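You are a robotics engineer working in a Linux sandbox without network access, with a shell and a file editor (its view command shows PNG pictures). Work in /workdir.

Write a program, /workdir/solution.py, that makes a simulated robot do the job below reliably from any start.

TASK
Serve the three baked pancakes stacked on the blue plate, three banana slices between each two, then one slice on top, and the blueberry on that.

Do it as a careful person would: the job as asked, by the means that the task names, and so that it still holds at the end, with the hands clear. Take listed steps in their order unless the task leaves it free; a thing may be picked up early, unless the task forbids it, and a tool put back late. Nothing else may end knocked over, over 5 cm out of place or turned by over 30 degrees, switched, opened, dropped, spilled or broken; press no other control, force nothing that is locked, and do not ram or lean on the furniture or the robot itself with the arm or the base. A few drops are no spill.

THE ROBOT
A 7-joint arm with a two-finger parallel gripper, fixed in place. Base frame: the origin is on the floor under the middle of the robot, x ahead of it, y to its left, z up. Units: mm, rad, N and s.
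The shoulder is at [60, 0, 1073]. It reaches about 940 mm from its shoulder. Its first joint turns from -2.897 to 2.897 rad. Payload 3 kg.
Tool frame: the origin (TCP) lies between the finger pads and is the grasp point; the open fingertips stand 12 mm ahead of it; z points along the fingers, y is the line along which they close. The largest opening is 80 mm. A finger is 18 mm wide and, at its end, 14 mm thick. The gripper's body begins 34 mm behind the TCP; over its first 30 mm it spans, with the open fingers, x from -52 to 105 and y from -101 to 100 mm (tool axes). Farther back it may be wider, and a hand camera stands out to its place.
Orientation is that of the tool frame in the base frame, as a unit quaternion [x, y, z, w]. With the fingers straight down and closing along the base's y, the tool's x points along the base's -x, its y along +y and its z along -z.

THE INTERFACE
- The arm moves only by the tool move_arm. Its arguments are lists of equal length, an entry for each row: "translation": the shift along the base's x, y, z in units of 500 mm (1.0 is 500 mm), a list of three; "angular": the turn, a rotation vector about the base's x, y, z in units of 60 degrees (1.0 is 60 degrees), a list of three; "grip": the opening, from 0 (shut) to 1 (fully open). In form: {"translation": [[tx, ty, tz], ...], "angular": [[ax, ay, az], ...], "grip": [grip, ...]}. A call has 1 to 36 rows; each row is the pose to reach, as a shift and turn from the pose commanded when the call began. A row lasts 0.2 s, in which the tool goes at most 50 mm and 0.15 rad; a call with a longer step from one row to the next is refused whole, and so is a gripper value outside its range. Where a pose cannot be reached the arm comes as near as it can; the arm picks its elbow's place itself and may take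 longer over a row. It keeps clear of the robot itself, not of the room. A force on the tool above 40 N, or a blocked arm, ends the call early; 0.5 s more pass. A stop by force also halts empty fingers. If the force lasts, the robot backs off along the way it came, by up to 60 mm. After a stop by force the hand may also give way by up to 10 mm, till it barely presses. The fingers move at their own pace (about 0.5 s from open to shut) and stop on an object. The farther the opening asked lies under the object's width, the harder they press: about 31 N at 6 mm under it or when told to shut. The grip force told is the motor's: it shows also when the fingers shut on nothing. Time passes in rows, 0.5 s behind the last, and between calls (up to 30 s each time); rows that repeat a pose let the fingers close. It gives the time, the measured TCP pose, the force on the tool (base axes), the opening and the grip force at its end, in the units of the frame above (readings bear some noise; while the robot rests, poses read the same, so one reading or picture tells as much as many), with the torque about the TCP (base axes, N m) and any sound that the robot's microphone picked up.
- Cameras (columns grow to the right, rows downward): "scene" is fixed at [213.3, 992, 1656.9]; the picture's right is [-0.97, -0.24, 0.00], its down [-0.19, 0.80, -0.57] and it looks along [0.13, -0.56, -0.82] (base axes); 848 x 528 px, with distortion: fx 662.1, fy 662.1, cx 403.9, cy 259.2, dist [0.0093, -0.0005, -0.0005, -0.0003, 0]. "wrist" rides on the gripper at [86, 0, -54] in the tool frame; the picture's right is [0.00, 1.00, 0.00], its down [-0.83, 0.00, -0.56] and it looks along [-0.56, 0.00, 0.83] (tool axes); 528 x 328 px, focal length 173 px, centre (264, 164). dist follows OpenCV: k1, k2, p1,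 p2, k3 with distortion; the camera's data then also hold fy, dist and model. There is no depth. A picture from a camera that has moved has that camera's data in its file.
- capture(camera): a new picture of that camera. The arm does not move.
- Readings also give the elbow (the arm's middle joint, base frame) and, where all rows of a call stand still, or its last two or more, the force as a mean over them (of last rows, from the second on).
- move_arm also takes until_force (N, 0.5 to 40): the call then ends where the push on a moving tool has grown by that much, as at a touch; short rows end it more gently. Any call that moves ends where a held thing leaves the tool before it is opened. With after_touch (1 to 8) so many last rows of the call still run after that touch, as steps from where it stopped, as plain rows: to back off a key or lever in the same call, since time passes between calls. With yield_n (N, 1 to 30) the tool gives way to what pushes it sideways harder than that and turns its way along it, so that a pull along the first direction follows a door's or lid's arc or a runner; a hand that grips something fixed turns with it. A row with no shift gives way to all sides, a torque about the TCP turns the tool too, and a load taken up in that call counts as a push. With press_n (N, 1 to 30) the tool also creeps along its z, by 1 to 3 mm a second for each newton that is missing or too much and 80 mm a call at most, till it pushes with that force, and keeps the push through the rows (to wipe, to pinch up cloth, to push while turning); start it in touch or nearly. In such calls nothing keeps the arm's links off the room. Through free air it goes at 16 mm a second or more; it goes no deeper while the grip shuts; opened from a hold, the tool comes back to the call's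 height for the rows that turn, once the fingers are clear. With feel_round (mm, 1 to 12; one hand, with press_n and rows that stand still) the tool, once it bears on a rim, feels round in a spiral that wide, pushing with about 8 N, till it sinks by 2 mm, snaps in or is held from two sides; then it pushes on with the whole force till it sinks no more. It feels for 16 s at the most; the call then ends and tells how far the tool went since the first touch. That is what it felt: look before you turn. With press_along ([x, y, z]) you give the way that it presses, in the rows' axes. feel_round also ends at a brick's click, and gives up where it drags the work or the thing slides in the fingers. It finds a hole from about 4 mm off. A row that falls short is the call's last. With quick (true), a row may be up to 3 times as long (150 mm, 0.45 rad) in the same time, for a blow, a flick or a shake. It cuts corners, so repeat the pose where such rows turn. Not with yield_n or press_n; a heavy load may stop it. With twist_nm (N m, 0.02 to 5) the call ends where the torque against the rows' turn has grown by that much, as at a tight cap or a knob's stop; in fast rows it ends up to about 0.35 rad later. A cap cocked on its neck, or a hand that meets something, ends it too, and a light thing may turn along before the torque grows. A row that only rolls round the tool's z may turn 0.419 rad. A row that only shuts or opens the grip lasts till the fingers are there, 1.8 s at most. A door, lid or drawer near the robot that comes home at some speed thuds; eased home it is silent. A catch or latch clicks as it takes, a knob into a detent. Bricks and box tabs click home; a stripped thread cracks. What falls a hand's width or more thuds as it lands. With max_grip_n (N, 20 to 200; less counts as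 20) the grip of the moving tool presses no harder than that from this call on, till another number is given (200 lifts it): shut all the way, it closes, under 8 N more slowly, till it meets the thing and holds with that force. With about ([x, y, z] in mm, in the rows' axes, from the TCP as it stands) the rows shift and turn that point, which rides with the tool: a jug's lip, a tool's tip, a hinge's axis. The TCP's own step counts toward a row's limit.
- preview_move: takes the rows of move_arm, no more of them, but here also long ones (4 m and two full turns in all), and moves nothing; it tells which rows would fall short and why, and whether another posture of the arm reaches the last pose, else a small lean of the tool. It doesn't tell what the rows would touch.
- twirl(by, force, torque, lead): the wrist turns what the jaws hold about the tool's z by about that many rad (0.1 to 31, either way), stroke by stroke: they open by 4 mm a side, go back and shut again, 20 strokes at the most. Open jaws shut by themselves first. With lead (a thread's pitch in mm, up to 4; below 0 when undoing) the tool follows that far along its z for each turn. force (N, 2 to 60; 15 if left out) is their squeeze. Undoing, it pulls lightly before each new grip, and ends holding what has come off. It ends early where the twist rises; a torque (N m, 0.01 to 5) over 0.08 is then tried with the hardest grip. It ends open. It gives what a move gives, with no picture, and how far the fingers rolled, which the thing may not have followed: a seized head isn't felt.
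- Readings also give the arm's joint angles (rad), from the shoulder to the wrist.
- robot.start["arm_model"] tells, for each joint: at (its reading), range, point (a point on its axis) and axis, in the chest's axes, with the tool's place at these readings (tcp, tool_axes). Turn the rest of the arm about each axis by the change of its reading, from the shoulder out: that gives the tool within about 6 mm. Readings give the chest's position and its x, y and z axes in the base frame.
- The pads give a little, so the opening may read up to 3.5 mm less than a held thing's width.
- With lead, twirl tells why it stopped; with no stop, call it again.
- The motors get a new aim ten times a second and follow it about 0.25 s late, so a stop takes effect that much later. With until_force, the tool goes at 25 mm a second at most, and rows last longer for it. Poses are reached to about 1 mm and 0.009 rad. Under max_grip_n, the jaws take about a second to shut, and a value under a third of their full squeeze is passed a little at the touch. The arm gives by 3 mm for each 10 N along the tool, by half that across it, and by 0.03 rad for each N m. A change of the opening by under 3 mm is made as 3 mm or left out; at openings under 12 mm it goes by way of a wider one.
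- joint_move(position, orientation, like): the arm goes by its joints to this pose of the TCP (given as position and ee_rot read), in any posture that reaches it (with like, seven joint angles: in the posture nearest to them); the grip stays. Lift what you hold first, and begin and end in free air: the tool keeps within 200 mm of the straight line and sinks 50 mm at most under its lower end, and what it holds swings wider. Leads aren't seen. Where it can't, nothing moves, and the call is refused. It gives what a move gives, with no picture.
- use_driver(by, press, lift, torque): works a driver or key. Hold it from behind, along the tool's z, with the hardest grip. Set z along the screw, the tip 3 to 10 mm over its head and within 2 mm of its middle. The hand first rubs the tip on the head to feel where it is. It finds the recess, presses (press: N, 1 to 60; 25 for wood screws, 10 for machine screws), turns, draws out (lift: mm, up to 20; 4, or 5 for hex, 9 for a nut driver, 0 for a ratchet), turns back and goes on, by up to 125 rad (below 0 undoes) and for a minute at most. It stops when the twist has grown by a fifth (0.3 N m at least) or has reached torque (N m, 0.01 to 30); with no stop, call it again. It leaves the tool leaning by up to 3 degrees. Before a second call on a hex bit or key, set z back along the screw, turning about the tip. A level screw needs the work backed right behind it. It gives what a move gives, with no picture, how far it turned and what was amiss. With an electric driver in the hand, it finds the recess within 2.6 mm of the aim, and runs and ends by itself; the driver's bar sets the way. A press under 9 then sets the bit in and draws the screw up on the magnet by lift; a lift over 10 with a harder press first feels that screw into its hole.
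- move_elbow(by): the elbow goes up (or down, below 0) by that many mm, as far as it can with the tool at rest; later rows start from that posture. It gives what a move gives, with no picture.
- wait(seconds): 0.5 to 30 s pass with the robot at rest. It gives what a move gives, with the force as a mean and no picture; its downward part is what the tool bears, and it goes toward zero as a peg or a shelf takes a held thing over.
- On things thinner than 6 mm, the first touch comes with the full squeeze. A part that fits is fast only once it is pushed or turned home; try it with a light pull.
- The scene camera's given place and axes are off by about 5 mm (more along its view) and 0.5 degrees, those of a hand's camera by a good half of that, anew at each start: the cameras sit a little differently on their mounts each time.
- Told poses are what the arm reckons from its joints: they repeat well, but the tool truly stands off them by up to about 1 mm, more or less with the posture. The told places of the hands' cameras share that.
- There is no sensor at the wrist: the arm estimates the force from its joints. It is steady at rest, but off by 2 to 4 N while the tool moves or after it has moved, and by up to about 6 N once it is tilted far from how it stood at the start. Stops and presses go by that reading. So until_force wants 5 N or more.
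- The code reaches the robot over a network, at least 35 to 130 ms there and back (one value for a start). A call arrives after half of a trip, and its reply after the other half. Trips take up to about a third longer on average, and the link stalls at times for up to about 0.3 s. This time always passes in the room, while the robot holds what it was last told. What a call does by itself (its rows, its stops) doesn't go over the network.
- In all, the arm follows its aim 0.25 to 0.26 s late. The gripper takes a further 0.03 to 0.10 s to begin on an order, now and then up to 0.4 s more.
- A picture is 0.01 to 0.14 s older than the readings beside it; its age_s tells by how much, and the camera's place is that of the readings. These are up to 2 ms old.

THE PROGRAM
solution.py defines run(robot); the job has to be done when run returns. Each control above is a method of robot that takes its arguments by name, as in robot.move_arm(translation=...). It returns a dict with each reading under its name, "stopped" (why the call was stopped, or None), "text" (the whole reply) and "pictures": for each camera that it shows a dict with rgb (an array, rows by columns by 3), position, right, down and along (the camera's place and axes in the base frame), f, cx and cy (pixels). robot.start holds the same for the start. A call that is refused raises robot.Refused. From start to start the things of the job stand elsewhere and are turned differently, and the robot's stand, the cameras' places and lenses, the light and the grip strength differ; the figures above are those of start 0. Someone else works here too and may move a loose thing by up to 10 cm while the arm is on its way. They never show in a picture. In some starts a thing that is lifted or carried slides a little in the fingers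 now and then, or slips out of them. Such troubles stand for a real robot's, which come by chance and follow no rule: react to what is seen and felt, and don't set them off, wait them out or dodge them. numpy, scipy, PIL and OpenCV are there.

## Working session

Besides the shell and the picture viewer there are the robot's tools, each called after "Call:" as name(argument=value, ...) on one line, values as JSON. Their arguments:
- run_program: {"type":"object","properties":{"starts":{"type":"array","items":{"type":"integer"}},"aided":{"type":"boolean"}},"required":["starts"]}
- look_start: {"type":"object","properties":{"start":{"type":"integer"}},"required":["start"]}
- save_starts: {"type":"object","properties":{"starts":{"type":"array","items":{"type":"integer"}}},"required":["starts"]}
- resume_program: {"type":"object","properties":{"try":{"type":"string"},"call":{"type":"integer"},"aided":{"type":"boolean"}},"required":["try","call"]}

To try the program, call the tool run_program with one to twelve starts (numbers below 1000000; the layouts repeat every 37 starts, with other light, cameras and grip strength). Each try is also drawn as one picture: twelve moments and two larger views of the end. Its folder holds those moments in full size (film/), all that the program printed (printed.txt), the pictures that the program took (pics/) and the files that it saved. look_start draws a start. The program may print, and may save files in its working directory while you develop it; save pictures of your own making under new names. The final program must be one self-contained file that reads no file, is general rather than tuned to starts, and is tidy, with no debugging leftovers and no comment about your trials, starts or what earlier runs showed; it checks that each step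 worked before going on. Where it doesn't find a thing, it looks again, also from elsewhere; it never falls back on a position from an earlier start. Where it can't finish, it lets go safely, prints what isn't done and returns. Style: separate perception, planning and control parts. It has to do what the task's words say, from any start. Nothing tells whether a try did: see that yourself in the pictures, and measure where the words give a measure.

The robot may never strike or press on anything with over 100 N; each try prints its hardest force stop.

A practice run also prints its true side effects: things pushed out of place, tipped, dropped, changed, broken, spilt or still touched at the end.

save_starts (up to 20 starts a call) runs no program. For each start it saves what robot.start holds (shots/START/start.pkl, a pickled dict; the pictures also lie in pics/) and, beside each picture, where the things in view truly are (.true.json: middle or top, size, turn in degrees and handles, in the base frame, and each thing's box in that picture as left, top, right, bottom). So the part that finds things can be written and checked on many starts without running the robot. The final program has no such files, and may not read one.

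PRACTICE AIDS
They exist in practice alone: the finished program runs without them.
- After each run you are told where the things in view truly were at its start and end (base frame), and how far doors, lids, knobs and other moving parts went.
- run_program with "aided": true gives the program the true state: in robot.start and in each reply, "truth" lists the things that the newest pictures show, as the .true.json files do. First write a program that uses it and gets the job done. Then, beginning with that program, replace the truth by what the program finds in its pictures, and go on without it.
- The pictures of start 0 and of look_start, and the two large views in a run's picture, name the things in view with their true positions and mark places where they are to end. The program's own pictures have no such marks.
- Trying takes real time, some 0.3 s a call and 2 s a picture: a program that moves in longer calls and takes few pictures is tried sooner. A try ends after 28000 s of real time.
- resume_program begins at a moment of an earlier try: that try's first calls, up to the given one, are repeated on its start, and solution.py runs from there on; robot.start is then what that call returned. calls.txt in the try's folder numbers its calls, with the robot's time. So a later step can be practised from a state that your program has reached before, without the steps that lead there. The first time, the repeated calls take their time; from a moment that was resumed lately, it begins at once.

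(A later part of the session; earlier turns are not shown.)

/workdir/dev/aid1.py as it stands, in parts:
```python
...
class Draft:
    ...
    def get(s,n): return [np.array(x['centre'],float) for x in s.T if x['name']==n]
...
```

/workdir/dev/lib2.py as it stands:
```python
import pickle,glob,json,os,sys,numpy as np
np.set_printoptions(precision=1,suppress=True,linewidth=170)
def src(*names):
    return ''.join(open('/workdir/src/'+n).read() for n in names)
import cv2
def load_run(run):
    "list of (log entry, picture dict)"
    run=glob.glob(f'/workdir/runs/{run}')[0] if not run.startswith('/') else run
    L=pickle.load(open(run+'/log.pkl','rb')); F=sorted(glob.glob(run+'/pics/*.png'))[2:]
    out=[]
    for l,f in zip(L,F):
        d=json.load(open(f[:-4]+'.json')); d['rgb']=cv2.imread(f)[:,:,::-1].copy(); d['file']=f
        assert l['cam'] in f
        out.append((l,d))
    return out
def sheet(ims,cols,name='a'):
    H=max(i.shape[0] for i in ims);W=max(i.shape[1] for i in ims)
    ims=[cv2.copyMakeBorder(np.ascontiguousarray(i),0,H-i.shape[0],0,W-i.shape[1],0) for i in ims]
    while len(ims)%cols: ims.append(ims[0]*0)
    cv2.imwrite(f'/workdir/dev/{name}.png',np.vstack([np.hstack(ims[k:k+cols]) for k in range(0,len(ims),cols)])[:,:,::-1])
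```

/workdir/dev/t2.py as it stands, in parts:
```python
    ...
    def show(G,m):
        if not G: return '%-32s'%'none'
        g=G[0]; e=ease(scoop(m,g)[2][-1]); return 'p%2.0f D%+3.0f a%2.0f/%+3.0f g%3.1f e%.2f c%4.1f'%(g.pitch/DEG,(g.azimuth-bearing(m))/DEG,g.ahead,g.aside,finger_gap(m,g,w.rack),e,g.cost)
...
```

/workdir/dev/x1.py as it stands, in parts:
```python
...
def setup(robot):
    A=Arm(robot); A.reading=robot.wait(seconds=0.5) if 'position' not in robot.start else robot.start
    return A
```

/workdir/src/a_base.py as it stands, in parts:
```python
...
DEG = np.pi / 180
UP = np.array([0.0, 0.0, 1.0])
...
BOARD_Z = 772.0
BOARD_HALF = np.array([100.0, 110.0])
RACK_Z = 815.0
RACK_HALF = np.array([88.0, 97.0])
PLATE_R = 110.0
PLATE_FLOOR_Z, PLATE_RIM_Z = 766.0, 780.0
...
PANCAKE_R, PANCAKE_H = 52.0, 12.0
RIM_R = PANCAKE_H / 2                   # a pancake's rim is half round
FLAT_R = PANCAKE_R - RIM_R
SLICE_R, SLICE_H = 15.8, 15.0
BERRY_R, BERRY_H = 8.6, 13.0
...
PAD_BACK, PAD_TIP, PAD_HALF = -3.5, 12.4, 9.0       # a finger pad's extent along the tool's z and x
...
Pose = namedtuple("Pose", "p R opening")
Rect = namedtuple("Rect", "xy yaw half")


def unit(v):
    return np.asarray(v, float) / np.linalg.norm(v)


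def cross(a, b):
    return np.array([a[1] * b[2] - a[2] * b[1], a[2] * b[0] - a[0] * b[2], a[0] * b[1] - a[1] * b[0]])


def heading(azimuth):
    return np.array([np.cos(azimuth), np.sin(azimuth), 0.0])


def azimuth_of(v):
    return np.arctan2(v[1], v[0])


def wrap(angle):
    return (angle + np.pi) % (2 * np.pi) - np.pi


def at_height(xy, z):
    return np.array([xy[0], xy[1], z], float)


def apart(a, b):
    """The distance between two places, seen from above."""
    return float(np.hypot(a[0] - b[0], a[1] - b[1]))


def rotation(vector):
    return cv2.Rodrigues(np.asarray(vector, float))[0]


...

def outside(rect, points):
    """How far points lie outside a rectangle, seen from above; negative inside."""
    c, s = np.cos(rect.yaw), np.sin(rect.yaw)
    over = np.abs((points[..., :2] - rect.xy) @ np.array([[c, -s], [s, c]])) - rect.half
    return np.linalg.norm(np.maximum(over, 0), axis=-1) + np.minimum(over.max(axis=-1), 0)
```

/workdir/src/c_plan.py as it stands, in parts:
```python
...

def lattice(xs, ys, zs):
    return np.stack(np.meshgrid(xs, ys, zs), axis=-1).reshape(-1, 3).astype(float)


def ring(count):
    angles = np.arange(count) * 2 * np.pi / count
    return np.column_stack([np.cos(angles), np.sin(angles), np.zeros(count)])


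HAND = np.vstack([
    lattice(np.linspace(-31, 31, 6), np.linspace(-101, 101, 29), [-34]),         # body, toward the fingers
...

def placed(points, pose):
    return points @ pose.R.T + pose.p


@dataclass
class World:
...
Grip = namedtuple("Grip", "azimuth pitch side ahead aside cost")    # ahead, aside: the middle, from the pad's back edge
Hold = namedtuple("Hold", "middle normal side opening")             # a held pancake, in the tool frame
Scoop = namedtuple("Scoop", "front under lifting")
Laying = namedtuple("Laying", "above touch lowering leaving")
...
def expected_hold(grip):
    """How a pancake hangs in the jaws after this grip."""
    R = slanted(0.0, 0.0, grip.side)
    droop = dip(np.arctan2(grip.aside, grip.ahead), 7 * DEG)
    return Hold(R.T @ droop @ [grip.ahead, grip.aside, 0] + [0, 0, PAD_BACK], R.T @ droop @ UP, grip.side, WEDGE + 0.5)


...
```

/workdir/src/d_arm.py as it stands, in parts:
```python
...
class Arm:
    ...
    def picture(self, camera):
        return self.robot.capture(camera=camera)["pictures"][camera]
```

```bash
cd /workdir
cat > src/b_see.py <<'E'

# ======================================================================================
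# Perception
# ======================================================================================

Kind = namedtuple("Kind", "radius shape colour edge")       # shape: points on its surface, about its middle
Sighting = namedtuple("Sighting", "middle seen matched")    # the shares of its outline in view and found


def lathe(profile, count=48):
    """Points on a body of revolution, given by pairs of radius and height."""
    return np.vstack([ring(count) * radius + UP * height for radius, height in profile])


PANCAKE = Kind(PANCAKE_R, lathe([(FLAT_R + RIM_R * np.cos(a), RIM_R * np.sin(a)) for a in np.linspace(-90, 90, 9) * DEG]),
               "baked", "warmth")
PLATE = Kind(PLATE_R, lathe([(PLATE_R, 0.0)], 96), "blue", "coolness")      # its middle is at the rim's height
SLICE = Kind(SLICE_R, lathe([(SLICE_R - 0.8, 0.0)], 32), "banana", "green")     # its middle is that of its upper face
BERRY = Kind(BERRY_R, lathe([(BERRY_R * np.cos(a), BERRY_H / 2 * np.sin(a)) for a in np.linspace(-75, 75, 7) * DEG], 24),
             "blue", "coolness")


def ramp(values, low, high):
    return np.clip((values - low) / (high - low), 0, 1)


def grey_of(picture):
    """The colour that grey things have in this camera; most of the room is grey."""
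    pixels = picture["rgb"].reshape(-1, 3) + 1.0
    return np.median(pixels / pixels.mean(axis=1, keepdims=True), axis=0)


def axes_of(picture):
    return Rotation.from_matrix(np.column_stack([picture["right"], picture["down"], picture["along"]])).as_matrix()


class View:
    """A picture, split into colour layers, with the geometry of its camera."""

    def __init__(self, picture, grey, tool=None):
        self.told = np.array(picture["position"], float), axes_of(picture)
        self.position, self.axes = self.told
        self.focal = np.array([picture["f"], picture.get("fy", picture["f"])], float)
        self.centre = np.array([picture["cx"], picture["cy"]], float) - 0.5
        self.distortion = np.array(picture.get("dist", np.zeros(5)), float)
        self.tool = tool
        red, green, blue = cv2.split(cv2.GaussianBlur((picture["rgb"] / grey).astype(np.float32), (0, 0), 0.7))
        light = (red + green + blue) / 3
        warmth = (red + green) / 2 - blue
        warm, pale = warmth / (light + 5), (2 * green - red - blue) / (light + 5)
        self.layers = dict(light=light, green=green, warmth=warmth, coolness=-warmth,
                           baked=ramp(warm, 0.10, 0.22), toast=ramp(warm, 0.45, 0.6), blue=ramp(-warm, 0.08, 0.22),
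                           banana=ramp(pale, 0.05, 0.10), wood=ramp(warm, 0.2, 0.28) * ramp(-warm, -0.6, -0.5),
                           open=np.ones_like(light))

    def mounted(self, error):
        """Allows for how the camera sits on its mount (a shift and a turn), and blanks out the hand."""
        self.position, self.axes = self.remounted(error)
        mask = self.layers["open"]
        mask[:] = 1
        for part in hand_parts(self.tool.opening):
            corners = self.project(placed(part, self.tool))
            cv2.fillConvexPoly(mask, cv2.convexHull(np.round(corners).astype(np.int32)), 0)
        return self

    def remounted(self, error):
        position, axes = self.told
        return position + axes @ error[:3], axes @ rotation(error[3:])

    def project(self, points, camera=None):
        position, axes = camera or (self.position, self.axes)
        local = (points - position) @ axes
        flat = np.clip(local[..., :2] / np.maximum(local[..., 2:], 1e-3), -4, 4)
        k1, k2, p1, p2, k3 = self.distortion
        x, y = flat[..., 0], flat[..., 1]
        r2 = np.minimum(x * x + y * y, 2.0)
        radial = 1 + r2 * (k1 + r2 * (k2 + r2 * k3))
        bent = np.stack([x * radial + 2 * p1 * x * y + p2 * (r2 + 2 * x * x),
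                         y * radial + 2 * p2 * x * y + p1 * (r2 + 2 * y * y)], axis=-1)
        return bent * self.focal + self.centre

    def sample(self, layer, pixels):
        """A layer's values at a two-dimensional array of pixels; zero outside the picture."""
        return cv2.remap(self.layers[layer], pixels.astype(np.float32), None, cv2.INTER_LINEAR)

    def pixel_size(self, place):
        """How many millimetres a pixel covers at this place."""
        return max((place - self.position) @ self.axes[:, 2], 1.0) / self.focal[0]

    def from_above(self, around, reach, cell, *layers):
        """Places on a level grid round a point, and these layers as they show there."""
        steps = np.arange(-int(reach / cell), int(reach / cell) + 1) * cell
        places = around + np.stack(np.meshgrid(steps, steps, [0.0]), axis=-1)[:, :, 0]
        pixels = self.project(places)
        return places, *[self.sample(layer, pixels) for layer in layers]


def hand_parts(opening):
    """Convex parts of the hand that the wrist camera sees, in the tool frame."""
    pad = lattice([-11.5, 11.5], [-2, 17], [PAD_TIP + 2, PAD_BACK - 3]) + [0, opening / 2, 0]
    link = np.vstack([lattice([-12, 12], [2, 18], [PAD_BACK]), lattice([-15, 15], [2, 32], [-22, -36])]) + [0, opening / 2, 0]
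    return [pad, link, pad * [1, -1, 1], link * [1, -1, 1], lattice([-30, 36], [-110, 110], [-33, -40])]


# ---- finding round things roughly

def ring_kernel(inner, outer, cell):
    steps = np.arange(-int(outer / cell), int(outer / cell) + 1) * cell
    radius = np.hypot(steps, steps[:, None])
    kernel = ((radius >= inner) & (radius <= outer)).astype(np.float32)
    return kernel / kernel.sum()


def ring_mean(layer, visible, inner, outer, cell):
    """A layer's mean in a ring round each cell; what can't be seen draws it toward one half."""
    kernel = ring_kernel(inner, outer, cell)
    share = cv2.filter2D(visible, -1, kernel, borderType=cv2.BORDER_CONSTANT)
    doubt = np.maximum(0.6 - share, 0)
    return (cv2.filter2D(layer * visible, -1, kernel, borderType=cv2.BORDER_CONSTANT) + doubt / 2) / (share + doubt)


def candidates(view, kind, around, reach, least=0.55):
    """Places at the height of this point where a patch of the thing's colour and size shows, the best first."""
    size, cell = kind.radius, max(kind.radius / 14, 1.0)
    places, visible, colour, toast = view.from_above(around, reach + 1.6 * size, cell, "open", kind.colour, "toast")
    inner = 0.6 * size if kind is PLATE else 0.0
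    rim = (1.1 * size, 1.3 * size) if size > 30 else (1.3 * size, 1.7 * size)
    score = ring_mean(colour, visible, inner, 0.9 * size, cell) - ring_mean(colour, visible, *rim, cell)
    if kind is PANCAKE:
        score *= ramp(ring_mean(toast, visible, 0, 0.75 * size, cell), 0.1, 0.3)
    score[np.linalg.norm(places - around, axis=-1) > reach] = 0
    found = []
    while score.max() > least:
        best = places.reshape(-1, 3)[score.argmax()]
        found.append(best)
        score[np.linalg.norm(places - best, axis=-1) < 1.5 * size] = 0
    return found


# ---- fitting outlines

def outline(view, points):
    """Evenly spaced points on the outline that a convex shape shows, and the outward directions in the picture."""
    pixels = view.project(points)
    hull = cv2.convexHull(pixels.astype(np.float32), returnPoints=False).ravel()
    hull = np.r_[hull, hull[0]]
    sides = np.diff(pixels[hull], axis=0)
    marks = np.r_[0, np.cumsum(np.linalg.norm(sides, axis=1))]
    along = np.linspace(0, marks[-1], int(np.clip(marks[-1] / 2.5, 24, 160)), endpoint=False)
    k = np.searchsorted(marks, along, side="right") - 1
    t = ((along - marks[k]) / (marks[k + 1] - marks[k]))[:, None]
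    outward = np.column_stack([sides[k, 1], -sides[k, 0]]) / (marks[k + 1] - marks[k])[:, None]
    return points[hull[k]] * (1 - t) + points[hull[k + 1]] * t, outward


def edges(view, kind, points, outward, span):
    """For each outline point: the nearby pixel where the thing ends, whether one shows, and whether it is in view."""
    steps = np.arange(-2 * round(span) - 6, 2 * round(span) + 7) / 2
    start = view.project(points)
    pixels = start[:, None] + outward[:, None] * steps[:, None]
    values, colour, visible = (view.sample(layer, pixels) for layer in (kind.edge, kind.colour, "open"))
    fall = values[:, 3:-7] - values[:, 7:-3]
    score = fall * colour[:, :-10] * (np.minimum(visible[:, 1:-9], visible[:, 9:-1]) > 0.99)
    rows, best = np.arange(len(points)), 1 + score[:, 1:-1].argmax(axis=1)
    before, peak, after = fall[rows, best - 1], fall[rows, best], fall[rows, best + 1]
    offset = steps[best + 5] + np.clip((after - before) / np.maximum(4 * (2 * peak - before - after), 1e-3), -0.25, 0.25)
    in_view = visible[:, len(steps) // 2 - 4:len(steps) // 2 + 5].min(axis=1) > 0.99
    return start + outward * offset[:, None], (score[rows, best] > 4) & (peak >= np.maximum(before, after)), in_view


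def fit_outline(view, kind, place, doubts, span):
    """The values for which place(values, points) best matches the picture, with the shares of outline seen and found.

    The values start at zero; each has its doubt. The last one, added here, lets the outline swell a little.
    """
    values, doubts = np.zeros(len(doubts) + 1), np.r_[doubts, 0.5]
    size = view.pixel_size(place(values[:-1], np.zeros(3)))
    slack = 0.6 + 1.0 / size
    for reach in (max(span / size, 3), max(span / size / 2, 3), slack + 1.5):
        points, outward = outline(view, place(values[:-1], kind.shape))
        origin = place(values[:-1], np.zeros(3))
        local = (points - origin) @ (place(values[:-1], np.eye(3)) - origin).T
        pixels, found, in_view = edges(view, kind, points, outward, reach)

        def misses(values):
            return np.sum((view.project(place(values[:-1], local)) - pixels) * outward, axis=1) + values[-1]

        def costs(values):
            miss = misses(values)[found] / slack
            return np.r_[np.sign(miss) * np.sqrt(np.log1p(miss ** 2)), values / doubts]

        values = least_squares(costs, values, x_scale=doubts, max_nfev=15).x
    matched = found & (np.abs(misses(values)) < slack + 0.5)
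    return values[:-1], in_view.mean(), matched.mean()


def sight(view, kind, guess, span=8.0, height_doubt=0.01):
    """The best match for an upright thing near the guessed middle."""
    shift, seen, matched = fit_outline(view, kind, lambda shift, points: guess + shift + points, [span, span, height_doubt], span)
    return Sighting(guess + shift, seen, matched)


def convincing(sighting, least=0.4):
    return sighting.matched >= max(least, 0.7 * sighting.seen)


def find(view, kind, around, reach):
    """The middles of all things of a kind that show within reach of this point and at its height, the nearest first."""
    sightings = [sight(view, kind, guess, 3 + kind.radius / 8) for guess in candidates(view, kind, around, reach)]
    return sorted((sighting.middle for sighting in sightings if convincing(sighting)), key=lambda middle: apart(middle, around))


# ---- the wrist camera's mount

def mount_error(views, groups):
    """How the wrist camera sits on its mount, from slices seen in several views.

    A group has one slice's sightings, as pairs of a view's number and the place found there.
    """
    doubts = np.r_[[3.0] * 3, [0.4 * DEG] * 3]
    pixels = [[views[k].project(middle) for k, middle in group] for group in groups]
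    means = np.array([np.mean([middle for _, middle in group], axis=0) for group in groups])

    def costs(values):
        cameras = [view.remounted(values[:6]) for view in views]
        middles = means + np.c_[values[6:].reshape(-1, 2), np.zeros(len(means))]
        misses = [views[k].project(middle, cameras[k]) - pixel
                  for group, seen, middle in zip(groups, pixels, middles) for (k, _), pixel in zip(group, seen)]
        return np.r_[np.ravel(misses) / 0.6, values[:6] / doubts]

    scales = np.r_[doubts, np.ones(2 * len(means))]
    return least_squares(costs, np.zeros(len(scales)), x_scale=scales, loss="soft_l1").x[:6]
E
python - <<'E'
import re
a=open('/workdir/src/a_base.py').read(); c=open('/workdir/src/c_plan.py').read()
i=c.index('def lattice'); j=c.index('HAND = np')
blk=c[i:j]; c=c[:i].rstrip('\n')+'\n\n'+c[j:]
k=c.index('def placed'); l=c.index('@dataclass'); blk+=c[k:l]; c=c[:k]+c[l:]
a=a.replace('def outside(rect',blk+'def outside(rect')
open('/workdir/src/a_base.py','w').write(a); open('/workdir/src/c_plan.py','w').write(c)
E
cat > dev/lib3.py <<'E'
import sys; sys.path.insert(0,'/workdir/dev')
from lib2 import *
exec(src('a_base.py','b_see.py','c_plan.py'))
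RUNS=['027_start0','028_start12','029_start11','029_start17','029_start26']
def things(l,name): return [np.array(t['centre'],float) for t in l['truth'] if t['name']==name]
class Set:
    def __init__(s,r):
        s.name=r; s.D=load_run(r); run=os.path.dirname(s.D[0][1]['file'])
        s.grey={c:grey_of(dict(rgb=cv2.imread(f'{run}/000_{c}.png')[:,:,::-1])) for c in('wrist','scene')}; s.err=np.zeros(6)
    def view(s,l,d):
        if l['cam']=='scene': return View(d,s.grey['scene'])
        A=np.column_stack([[0,1,0],[-.829,0,-.5592],[-.5592,0,.829]]); R=axes_of(d)@A.T
        v=View(d,s.grey['wrist'],Pose(np.array(d['position'])-R@[86.3,0,-54.1],R,l['pose'][2])).mounted(s.err); v.rgb=d['rgb']; return v
    def tagged(s,*tags): return [(l,s.view(l,d)) for l,d in s.D if l['tag'] in tags]
    def calibrate(s):
        for it in range(2):
            V=s.tagged('board'); T=[at_height(c,787) for c in things(V[0][0],'banana slice')]; G=[[] for _ in T]
            for k,(l,v) in enumerate(V):
                for m in find(v,SLICE,np.mean(T,0),170):
                    j=np.argmin([apart(m,t) for t in T])
                    if apart(m,T[j])<12: G[j].append((k,m))
                    else: print('false',m)
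            s.err=mount_error([v for l,v in V],[g for g in G if len(g)>1])
            s.res=np.array([m-t for g,t in zip(G,T) for k,m in g])
        return s
E
python - <<'E'
import sys; sys.path.insert(0,'/workdir/dev')
from lib3 import *
import time
np.set_printoptions(precision=2)
for r in RUNS:
    t=time.time(); S=Set(r).calibrate(); print(r,S.err[:3],S.err[3:]/DEG,len(S.res),'mean',S.res.mean(0)[:2],'sd',S.res.std(0)[:2],'%.1fs'%(time.time()-t))
    for tag,name,kind,dz in (('overview','blue plate',PLATE,9),('stack','blue plate',PLATE,9),('pancake','baked pancake',PANCAKE,0),('stack','baked pancake',PANCAKE,0),('board','blueberry',BERRY,.5)):
        out=[]
        for l,v in S.tagged(tag):
            T=things(l,name)
            if not T: continue
            t=min(T,key=lambda t:np.linalg.norm(t-v.position))+UP*dz
            F=find(v,kind,t+[3,-4,0],30)
            out.append(str((F[0]-t)[:2].round(1)) if F else 'none')
        print('   ',tag,name,*out)
E
```

```text
027_start0 [-1.07 -1.44  8.19] [-0.06  0.07  0.14] 17 mean [-0.54 -0.82] sd [0.58 0.69] 1.6s
    overview blue plate [-1.  -1.7]
    stack blue plate [-0.2 -0.8] [-0.6 -0.8] [-0.6 -0.9]
    pancake baked pancake [-0.9 -0.8] [-0.9 -0.4] [-1.1 -1.2]
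    stack baked pancake [-0.1 -1.3] [-0.3 -0.5] [-0.6 -0.8]
    board blueberry [-0.8 -1.7] [-1.2 -1.7] [-1.  -1.7]
028_start12 [ 0.77 -1.67 -0.22] [-0.04 -0.09 -0.01] 20 mean [ 0.83 -0.86] sd [2.49 2.27] 1.5s
    overview blue plate [ 1.2 -1.3]
    stack blue plate none none none
    pancake baked pancake [ 0.9 -0.5] [0.8 1.1] [0.7 1.1]
    stack baked pancake [-0.1  0.1] none [ 0.2 -2.8]
    board blueberry [-1.1 -4. ] none [-1.5 -3.9]
029_start11 [ 1.07 -6.17 -0.13] [0.13 0.27 0.01] 21 mean [ 0.83 -0.05] sd [0.74 0.59] 1.5s
    overview blue plate [ 0.  -0.9]
    stack blue plate [ 0.4 -0.8] [ 0.  -0.6] [ 0.7 -0.9]
    pancake baked pancake [ 0.2 -0.4] [ 0.7 -0.5] [ 1.6 -0.6]
    stack baked pancake [ 0.5 -0.5] [0.2 0.2] [ 1.4 -0.7]
    board blueberry [0.7 1.4] [0.9 1.5] [0.7 1.3]
029_start17 [-1.08 -0.06  0.12] [ 0.01 -0.11 -0.02] 21 mean [-0.77 -0.32] sd [0.82 0.64] 1.4s
    overview blue plate [-0.5 -0.9]
    stack blue plate [-0.8 -0.8] [-0.3 -0.5] [-1.  -1.1]
    pancake baked pancake [-0.6 -0.5] [-0.9 -0.5] [-0.6 -1.1]
    stack baked pancake [-1.  -0.9] [-0.4 -0.3] [-0.6 -0.5]
    board blueberry [-0.9 -1.3] [-1.1 -0.7] [-0.9 -0.7]
029_start26 [-1.17 -1.08 -0.1 ] [ 0.11 -0.01 -0.  ] 20 mean [ 0.84 -0.02] sd [0.45 0.57] 1.4s
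    overview blue plate [ 0.9 -0.1]
    stack blue plate [ 0.4 -0.7] [ 0.3 -0.4] [ 0.4 -0.2]
    pancake baked pancake [ 0.1 -0. ] [1.1 0.3] [-0.  0.]
    stack baked pancake [ 0.5 -0.1] [-0.1 -0.1] [ 0.5 -0.1]
    board blueberry [-0.2 -0.1] [-0.2 -0.1] [-0.3  0.2]
```

```bash
cd /workdir; python - <<'E'
import sys; sys.path.insert(0,'/workdir/dev')
from lib3 import *
np.set_printoptions(precision=2)
for r in RUNS:
    S=Set(r); V=S.tagged('board'); T=[at_height(c,787) for c in things(V[0][0],'banana slice')]
    obs=[]
    for k,(l,v) in enumerate(V):
        for m in find(v,SLICE,np.mean(T,0),170):
            j=np.argmin([apart(m,t) for t in T]); obs.append((k,j,v.project(m)))
    def c(x,f=0): 
        return np.ravel([(V[k][1].project(T[j]+[x[6],x[7],0],V[k][1].remounted(x[:6]))-p) for k,j,p in obs])
    o=least_squares(c,np.zeros(8),x_scale=[1,1,1,.005,.005,.005,1,1]); print(r,o.x[:3],o.x[3:6]/DEG,o.x[6:],'rms',o.fun.std())
ims=[]
for r in RUNS:
    S=Set(r).calibrate()
    for l,v in S.tagged('board')[:1]+S.tagged('at banana slice')[:1]+S.tagged('held')[:1]:
        im=v.rgb.copy(); e=cv2.Canny((v.layers['open']*255).astype(np.uint8),50,100); im[e>0]=(255,0,0); ims.append(im[150:])
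sheet(ims,3)
E
```

```text
027_start0 [-0.95 -2.3   6.6 ] [-0.52  0.04  0.09] [-0.79 -0.77] rms 0.408866841932035
028_start12 [ 1.84 -1.36 -8.07] [-0.11 -0.45  0.33] [ 0.63 -0.93] rms 0.3485701732146584
029_start11 [ 0.69 -6.17  1.8 ] [0.15 0.39 0.03] [ 0.82 -0.07] rms 0.2517213281908645
029_start17 [-0.48  0.31 -2.02] [-0.08 -0.31 -0.07] [-0.75 -0.34] rms 0.322415900587207
029_start26 [-1.41 -0.07 -0.96] [0.42 0.03 0.35] [0.84 0.04] rms 0.3320405053772008
```

View /workdir/dev/a.png

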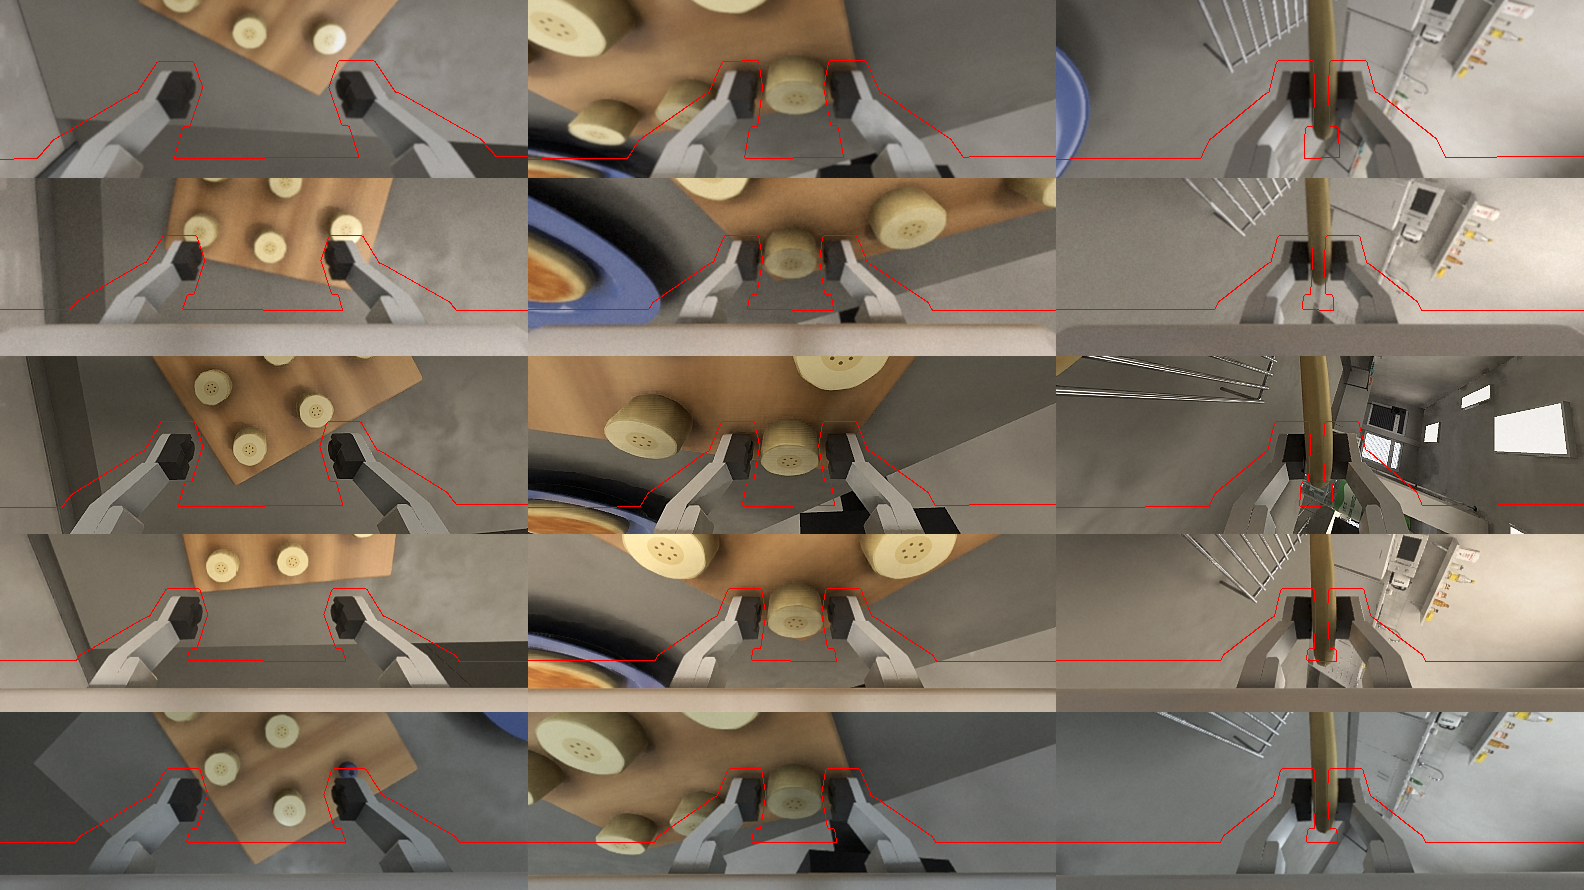

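```bash
cd /workdir; python - <<'E'
s=open('src/b_see.py').read()
s=s.replace('''    pad = lattice([-11.5, 11.5], [-2, 17], [PAD_TIP + 2, PAD_BACK - 3]) + [0, opening / 2, 0]
    link = np.vstack([lattice([-12, 12], [2, 18], [PAD_BACK]), lattice([-15, 15], [2, 32], [-22, -36])]) + [0, opening / 2, 0]
    return [pad, link, pad * [1, -1, 1], link * [1, -1, 1], lattice([-30, 36], [-110, 110], [-33, -40])]''',
'''    pad = lattice([-10.5, 10.5], [0, 16], [PAD_TIP + 1, PAD_BACK - 2]) + [0, opening / 2, 0]
    link = np.vstack([lattice([-11, 11], [6, 18], [PAD_BACK]), lattice([-14, 14], [8, 30], [-22, -36])]) + [0, opening / 2, 0]
    return [pad, link, pad * [1, -1, 1], link * [1, -1, 1], lattice([-30, 28], [-110, 110], [-34, -40])]''')
s=s.replace("doubts = np.r_[[3.0] * 3, [0.4 * DEG] * 3]","doubts = np.r_[3.0, 3.0, 5.0, [0.3 * DEG] * 3]")
s=s.replace('''        return np.r_[np.ravel(misses) / 0.6, values[:6] / doubts]''','''        return np.r_[softened(np.ravel(misses) / 0.8), values[:6] / doubts]''')
s=s.replace(''', x_scale=scales, loss="soft_l1").x[:6]''',''', x_scale=scales).x[:6]''')
s=s.replace('''            miss = misses(values)[found] / slack
            return np.r_[np.sign(miss) * np.sqrt(np.log1p(miss ** 2)), values / doubts]''','''            return np.r_[softened(misses(values)[found] / slack), values / doubts]''')
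s=s.replace('''def grey_of(''','''def softened(misses):
    """Misses as they count in a fit: large ones have little say."""
    return np.sign(misses) * np.sqrt(np.log1p(misses ** 2))


def grey_of(''')
open('src/b_see.py','w').write(s)
E
cat >> dev/lib3.py <<'E'
def true_cal(S):
    V=S.tagged('board'); T=[at_height(c,787) for c in things(V[0][0],'banana slice')]; obs=[]
    for k,(l,v) in enumerate(V):
        for m in find(v,SLICE,np.mean(T,0),170):
            j=np.argmin([apart(m,t) for t in T]); obs.append((k,j,v.project(m)))
    c=lambda x:np.r_[np.ravel([(V[k][1].project(T[j]+[x[6],x[7],0],V[k][1].remounted(x[:6]))-p) for k,j,p in obs])/.6,x[3:6]/.005]
    o=least_squares(c,np.zeros(8),x_scale=[1,1,1,.005,.005,.005,1,1]); S.err=o.x[:6]; S.off=np.r_[o.x[6:],0]; return S
def true_rack(S):
    for l,d in S.D:
        P=things(l,'baked pancake')
        if len(P)==3:
            a=azimuth_of(P[1]-P[0]); return Rect((np.mean(P,0)-rotation(UP*a)@[62/3,-98/3,0])[:2],a,RACK_HALF)
E
python - <<'E'
import sys; sys.path.insert(0,'/workdir/dev')
from lib3 import *
ims=[]; acc=[]
for r in RUNS:
    S=true_cal(Set(r)); K=true_rack(S); l,v=S.tagged('pancake')[2]
    g=np.arange(-125,125,.5); P=np.stack(np.meshgrid(g,-g,[0.]),-1)[:,:,0]@rotation(UP*K.yaw).T+at_height(K.xy,813.5)+S.off
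    im=cv2.remap(v.rgb,v.project(P).astype(np.float32),None,cv2.INTER_CUBIC)
    for x in(-88,88): im[::4,int((x+125)*2)]=(255,0,0)
    for y in(-97,97): im[int((125-y)*2),::4]=(255,0,0)
    ims.append(im)
    if r=='029_start11':
        l,v=S.tagged('overview')[0]; ims.append(cv2.remap(v.rgb,v.project(P).astype(np.float32),None,cv2.INTER_CUBIC))
sheet(ims,3)
E
```

```text
(no output)
```

View /workdir/dev/a.png

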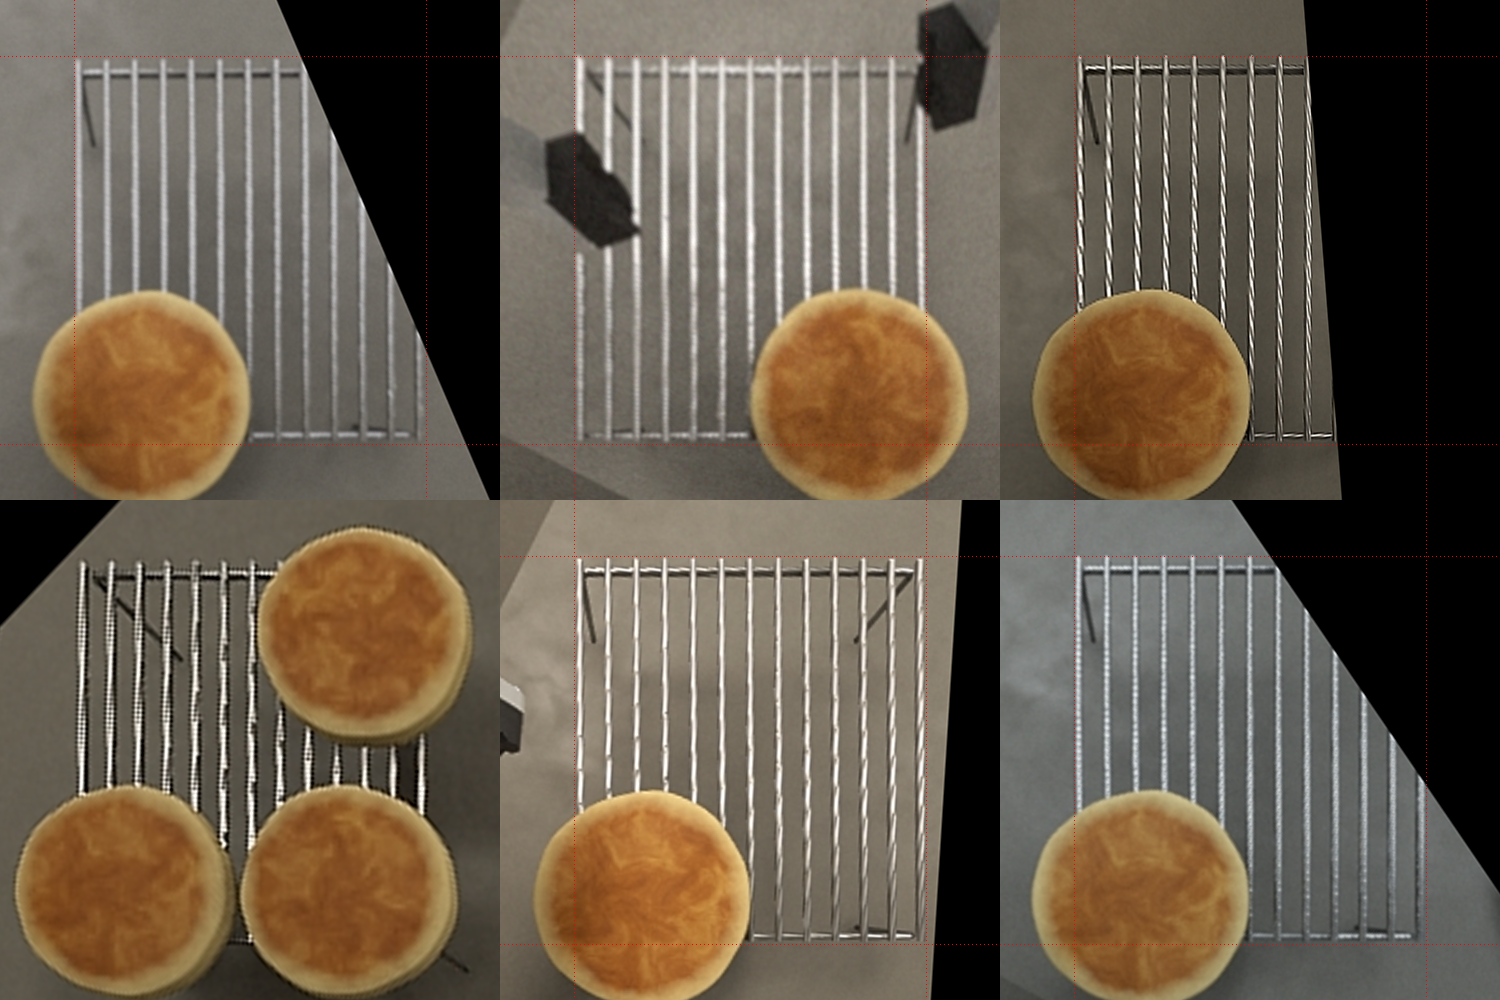

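```bash
cd /workdir; python - <<'E'
s=open('src/b_see.py').read()
s=s.replace('''# ---- the wrist camera's mount
''','''def see_hold(view, hold):
    """How a pancake hangs in the jaws, starting from how it is thought to; None if none shows there."""
    across = unit(cross(hold.normal, [0, 0, 1.0]))
    frame = np.column_stack([across, cross(hold.normal, across), hold.normal])

    def tilted(values):
        return frame @ rotation([values[3], values[4], 0.0])

    def place(values, points):
        return placed(points @ tilted(values).T + hold.middle + values[:3], view.tool)

    values, seen, matched = fit_outline(view, PANCAKE, place, [4.0, 3.0, 4.0, 4 * DEG, 4 * DEG], 6.0)
    if convincing(Sighting(None, seen, matched), 0.35):
        return hold._replace(middle=hold.middle + values[:3], normal=tilted(values)[:, 2])
    return None


# ---- the rack and the board

def find_rack(view, around):
    """The rack near this point, from the pattern of its wires; None if it doesn't show."""
    around, reach = at_height(around, RACK_Z - 1.5), 230
    places, visible, light, baked = view.from_above(around, reach, 1.0, "open", "light", "baked")
    usable = cv2.erode(((visible > 0.99) & (baked < 0.5)).astype(np.float32), np.ones((9, 9)))
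    light = np.log(light + 10)
    ridges = np.clip(light - cv2.GaussianBlur(light, (0, 0), 4), -0.15, 0.15) * usable
    offsets = (places - around)[::2, ::2, :2].reshape(-1, 2)

    def wave(yaw):
        return ridges[::2, ::2].ravel() @ np.exp(2j * np.pi * offsets @ heading(yaw)[:2] / WIRE_GAP)

    yaw = max(np.arange(0, 180, 1.5) * DEG, key=lambda yaw: abs(wave(yaw)))
    yaw = max(yaw + np.arange(-1, 1.05, 0.1) * DEG, key=lambda yaw: abs(wave(yaw)))
    xs = (np.arange(-16, 17) + np.angle(wave(yaw)) / (2 * np.pi)) * WIRE_GAP
    ys = np.arange(-reach, reach + 1.0)

    def along_wires(layer, beside):
        grid = np.stack(np.meshgrid(xs + beside, ys), axis=-1) @ rotation(UP * yaw)[:2, :2].T + reach
        return cv2.blur(cv2.remap(layer, grid.astype(np.float32), None, cv2.INTER_LINEAR), (1, 3))

    shine = along_wires(light, 0) - np.maximum(along_wires(light, -5), along_wires(light, 5))
    evidence = (ramp(shine, 0.02, 0.12) - 0.3) * along_wires(usable, 0)
    scores = cv2.boxFilter(evidence, -1, (WIRES, WIRE_LENGTH), normalize=False, borderType=cv2.BORDER_CONSTANT)
    row, column = np.unravel_index(scores.argmax(), scores.shape)
    if scores.max() < 120:
        return None
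    return Rect((around + rotation(UP * yaw) @ [xs[column], ys[row], 0])[:2], yaw, RACK_HALF)


def find_board(view, around):
    """The rectangle round the largest patch of wood near this point; None if there is none."""
    places, visible, wood, banana = view.from_above(at_height(around, BOARD_Z), 220, 2.0, "open", "wood", "banana")
    patch = cv2.morphologyEx((visible * wood * (1 - banana) > 0.5).astype(np.uint8), cv2.MORPH_OPEN, np.ones((5, 5)))
    count, labels, stats, _ = cv2.connectedComponentsWithStats(patch)
    if count < 2 or stats[1:, cv2.CC_STAT_AREA].max() < 3000:
        return None
    points = places[labels == 1 + stats[1:, cv2.CC_STAT_AREA].argmax()][:, :2].astype(np.float32)
    centre, size, angle = cv2.minAreaRect(points)
    return Rect(np.array(centre), angle * DEG, np.array(size) / 2 + 1)


# ---- the wrist camera's mount
''')
open('src/b_see.py','w').write(s)
a=open('src/a_base.py').read()
a=a.replace("BOARD_HALF = np.array([100.0, 110.0])\n","").replace("PLATE_R = 110.0","WIRES, WIRE_GAP, WIRE_LENGTH = 13, 170 / 12, 191\nPLATE_R = 110.0")
a=a.replace('Rect = namedtuple("Rect", "xy yaw half")','Rect = namedtuple("Rect", "xy yaw half")\nHold = namedtuple("Hold", "middle normal side opening")     # a held pancake, in the tool frame')
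open('src/a_base.py','w').write(a)
c=open('src/c_plan.py').read()
c=c.replace('Hold = namedtuple("Hold", "middle normal side opening")             # a held pancake, in the tool frame\n','')
open('src/c_plan.py','w').write(c)
E
python - <<'E'
import sys; sys.path.insert(0,'/workdir/dev')
from lib3 import *
import time
for r in RUNS:
    S=true_cal(Set(r)); K=true_rack(S); print(r); out=[]
    for l,v in S.tagged('pancake','overview','front'):
        t=time.time(); R=find_rack(v,K.xy+[20,-30]); t=time.time()-t
        out.append(l['tag'][0]+('None' if R is None else '%s %.1f'%((rotation(-UP*K.yaw)@at_height(R.xy-K.xy-S.off[:2],0))[:2],wrap(2*(R.yaw-K.yaw))/2/DEG)))
    print('  rack',*out,'%.2fs'%t); out=[]
    for l,v in S.tagged('board'):
        B=[t for t in l['truth'] if t['name']=='fruit board'][0]; R=find_board(v,B['centre']); out.append('%s %s'%(R.xy-B['centre'][:2],R.half))
    print('  board',*out); out=[]
    for l,v in S.tagged('tipped','held','above'):
        p=v.tool; c=min(things(l,'baked pancake'),key=lambda c:np.linalg.norm(c-p.p)); c=p.R.T@(c+S.off-p.p); side=int(np.sign(p.R[2,1]))
        H=expected_hold(Grip(0,0,side,38 if abs(c[0])<20 else 28,side*c[0],0)); h=see_hold(v,H)
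        out.append(l['tag'][0]+('None' if h is None else str(h.middle-c)))
    print('  hold',*out)
E
```

```text
027_start0
  rack oNone p[-1.9  0.1] -0.4 f[ 12.  -41.3] 0.4 p[-1.2  3.2] -0.5 fNone p[-0.4  2.4] 0.7 f[-0.8  0.2] 1.0 0.25s
  board [-1.4 -2.1] [109.4  99.2] [-1.9 -1.3] [108.8  99. ] [-1.3 -1.7] [109.4  99.4]
  hold t[-1.7 -0.2 -0.7] h[-0.2  0.3 -1.7] aNone t[-0.6  0.3  1. ] h[-0.8 -0.2  0.3] a[-1.3  0.4  0.9] t[-1.4  0.5  1.8] h[-1.8  0.4  1.7] a[-1.9  0.6  1.9]
028_start12
  rack oNone p[-0.4  2.7] -0.5 f[-2.5  4.6] 1.7 p[0.1 2.5] -0.0 fNone p[-0.   2.4] 0.2 fNone 0.24s
  board [-0.  -1.4] [109.6  99.4] [-0.1 -2.6] [109.2  99.4] [-0.  -2.2] [109.4  99.4]
  hold t[-1.3 -0.   0.7] h[-1.5  0.7 -0. ] a[-0.1  0.6  0. ] tNone h[ 0.7 -0.6 -3.4] aNone t[-0.6 -1.  -0.2] h[ 1.9 -1.1 -3.7] a[ 1.9 -1.1 -4.3]
029_start11
  rack o[-0.2  0. ] -0.5 p[-1.4  1.6] 0.2 f[-2.7  1.2] -0.7 p[-0.1  2.1] 1.1 fNone p[0.4 3.5] 0.4 fNone 0.26s
  board [ 0.2 -0.7] [109.4  99.8] [ 1.1 -0.7] [109.6  99.7] [ 0.6 -0.8] [109.5  99.6]
  hold t[-1.6 -0.5  1.6] h[-1.  -0.1  1.3] a[-1.4  0.2  1.9] t[ 1.4  1.1 -1.3] h[ 1.4  0.5 -1. ] a[ 1.5  0.4 -0.8] t[-0.6  2.9  0.4] h[-0.7  0.6  0.2] a[ 0.2  1.1 -0.6]
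029_start17
  rack oNone p[ 0.1 -0.2] 1.3 f[-2.5  3.3] 0.2 p[-0.2  2.2] 0.4 fNone p[0.3 2.4] 0.0 fNone 0.26s
  board [ 1.8 -3.7] [109.1  96. ] [-1.  -0.8] [109.2  99.2] [-0.9 -0.8] [109.4  99.5]
  hold t[-1.2 -2.2  1. ] h[-1.4 -0.2  1. ] a[-1.1  0.1  1. ] t[-0.7 -2.   0.2] h[-0.8  1.4  0.6] a[-0.8  0.6  0.3] t[-1.3 -0.1  1.9] h[-1.   0.1  1.3] a[-0.9  0.5  1.5]
029_start26
  rack oNone p[0.4 2. ] 1.2 f[-3.7  4.5] 0.0 p[-0.8  3.7] -0.3 f[-1.9 -6. ] 1.1 p[-0.1  3.4] 0.2 f[143.4 -90.6] -1.1 0.25s
  board [ 1.  -1.2] [108.9  99.2] [ 0.8 -1.1] [109.   99.1] [ 0.9 -0.7] [109.3  99.1]
  hold t[-1.5  0.3  1.5] h[-0.5  0.7  0.5] a[-0.7  0.5  1.2] t[-0.6  0.9 -0.6] h[-0.8  0.6 -0.1] a[-0.2  0.2  0.2] t[-1.5  4.   0.1] h[-1.3  1.4 -0.6] a[-1.2  1.   0.2]
```

```bash
cd /workdir; python - <<'E'
s=open('src/b_see.py').read()
i=s.index('def find_rack'); j=s.index('def find_board')
s=s[:i]+'''def rough_rack(view, around):
    """The middle and turn of the patch of evenly spaced bright wires near this point; None if there is none."""
    around, reach = at_height(around, WIRE_Z), 230
    places, bare, gleam = view.from_above(around, reach, 1.0, "bare", "gleam")
    bare = cv2.erode(np.float32(bare > 0.5), np.ones((7, 7)))
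    ridges = (np.clip(gleam - cv2.GaussianBlur(gleam, (0, 0), 4), -0.15, 0.15) * bare)[::2, ::2].ravel()
    offsets = (places - around)[::2, ::2, :2].reshape(-1, 2)
    waves = {yaw: ridges @ np.exp(2j * np.pi * offsets @ heading(yaw)[:2] / WIRE_GAP) for yaw in np.arange(0, 180) * DEG}
    yaw = max(waves, key=lambda yaw: abs(waves[yaw]))
    xs = (np.arange(-16, 17) + np.angle(waves[yaw]) / (2 * np.pi)) * WIRE_GAP
    ys = np.arange(-reach, reach + 1.0)

    def along_wires(layer, beside):
        grid = np.stack(np.meshgrid(xs + beside, ys), axis=-1) @ rotation(UP * yaw)[:2, :2].T + reach
        return cv2.blur(cv2.remap(layer, np.float32(grid), None, cv2.INTER_LINEAR), (1, 3))

    shine = along_wires(gleam, 0) - np.maximum(along_wires(gleam, -5), along_wires(gleam, 5))
    evidence = (ramp(shine, 0.02, 0.12) - 0.3) * along_wires(bare, 0)
    scores = cv2.boxFilter(evidence, -1, (WIRES, 2 * CROSS_BAR_Y - 3), normalize=False, borderType=cv2.BORDER_CONSTANT)
    row, column = np.unravel_index(scores.argmax(), scores.shape)
    if scores.max() < 150:
        return None
    return np.r_[(around + rotation(UP * yaw) @ [xs[column], ys[row], 0])[:2], yaw]


def find_rack(view, around):
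    """The rack near this point, placed by its wires and its two cross bars; None if it doesn't show."""
    wire_xs = (np.arange(WIRES) - WIRES // 2) * WIRE_GAP
    wires = lattice(wire_xs, np.arange(-84, 85, 3), [WIRE_Z])
    bars = lattice(np.add.outer(wire_xs[:-1] + WIRE_GAP / 2, [-2, 0, 2]).ravel(), [-CROSS_BAR_Y, CROSS_BAR_Y], [CROSS_BAR_Z])

    def shine(pose, points, across):
        local = points[:, None] + np.outer([-4, 0, 4], across)
        pixels = view.project(local @ rotation(UP * pose[2]).T + at_height(pose, 0))
        bare = view.sample("bare", pixels).min(axis=1)
        return bare @ np.tanh(view.sample("gleam", pixels) @ [-0.5, 1, -0.5] / 0.3)

    rough = rough_rack(view, around)
    if rough is None:
        return None
    sideways = [rough + np.r_[heading(rough[2])[:2] * x, turn] for x in np.arange(-2, 2.1, 0.5) for turn in np.arange(-2, 2.1, 0.2) * DEG]
    pose = max(sideways, key=lambda pose: shine(pose, wires, [1, 0, 0]))
    lengthways = [pose + heading(pose[2] + np.pi / 2) * y for y in np.arange(-12, 12.1, 0.5)]
    pose = max(lengthways, key=lambda pose: shine(pose, bars, [0, 1, 0]))
    return Rect(pose[:2], pose[2], RACK_HALF) if shine(pose, bars, [0, 1, 0]) > 2 else None


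'''+s[j:]
s=s.replace('''        self.layers = dict(light=light, green=green,''','''        self.layers = dict(gleam=np.log(light + 10), green=green,''')
s=s.replace('''                           open=np.ones_like(light))
''','''                           open=np.ones_like(light), bare=ramp(-warm, -0.2, -0.12))
''')
s=s.replace('''        mask = self.layers["open"]
        mask[:] = 1
        for part in hand_parts(self.tool.opening):
            corners = self.project(placed(part, self.tool))
            cv2.fillConvexPoly(mask, cv2.convexHull(np.round(corners).astype(np.int32)), 0)
''','''        for part in hand_parts(self.tool.opening):
            corners = cv2.convexHull(np.round(self.project(placed(part, self.tool))).astype(np.int32))
            for mask in ("open", "bare"):
                cv2.fillConvexPoly(self.layers[mask], corners, 0)
''')
open('src/b_see.py','w').write(s)
a=open('src/a_base.py').read()
a=a.replace("WIRES, WIRE_GAP, WIRE_LENGTH = 13, 170 / 12, 191\n","WIRES, WIRE_GAP, WIRE_Z = 13, 170 / 12, 813.5\nCROSS_BAR_Y, CROSS_BAR_Z = 91, 810.0\n")
open('src/a_base.py','w').write(a)
E
python - <<'E'
import sys; sys.path.insert(0,'/workdir/dev')
from lib3 import *
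import time
for r in RUNS:
    S=true_cal(Set(r)); K=true_rack(S); out=[]
    T=[t for l,d in S.D for t in l['truth'] if t['name']=='pancake rack'][0]; K=K._replace(yaw=T['yaw']*DEG)
    for l,v in S.tagged('pancake','overview'):
        t=time.time(); R=find_rack(v,K.xy+[20,-30]); t=time.time()-t
        out.append(l['tag'][0]+('None' if R is None else '%s %.1f'%((rotation(-UP*K.yaw)@at_height(R.xy-K.xy-S.off[:2],0))[:2],wrap(2*(R.yaw-K.yaw))/2/DEG)))
    print(r,*out,'%.2fs'%t)
E
```

```text
027_start0 oNone pNone p[-1.2  4.4] 0.0 p[-0.8 -3.3] 0.2 0.40s
028_start12 oNone p[0.3 3.3] -0.2 p[0.2 3.8] 0.2 p[0.  3.8] -0.2 0.46s
029_start11 o[-0.2  1.9] -0.2 p[-0.3  2.9] 1.0 p[-0.9  4.3] 0.0 p[ 0.3 -2.2] 0.4 0.37s
029_start17 oNone p[0.  2.7] 0.2 p[-0.2  3.7] -0.2 p[0.5 3.7] 0.0 0.30s
029_start26 oNone p[-0.3  3. ] 0.2 p[-0.5  4.5] 0.0 p[-0.  -2.6] 0.4 0.30s
```

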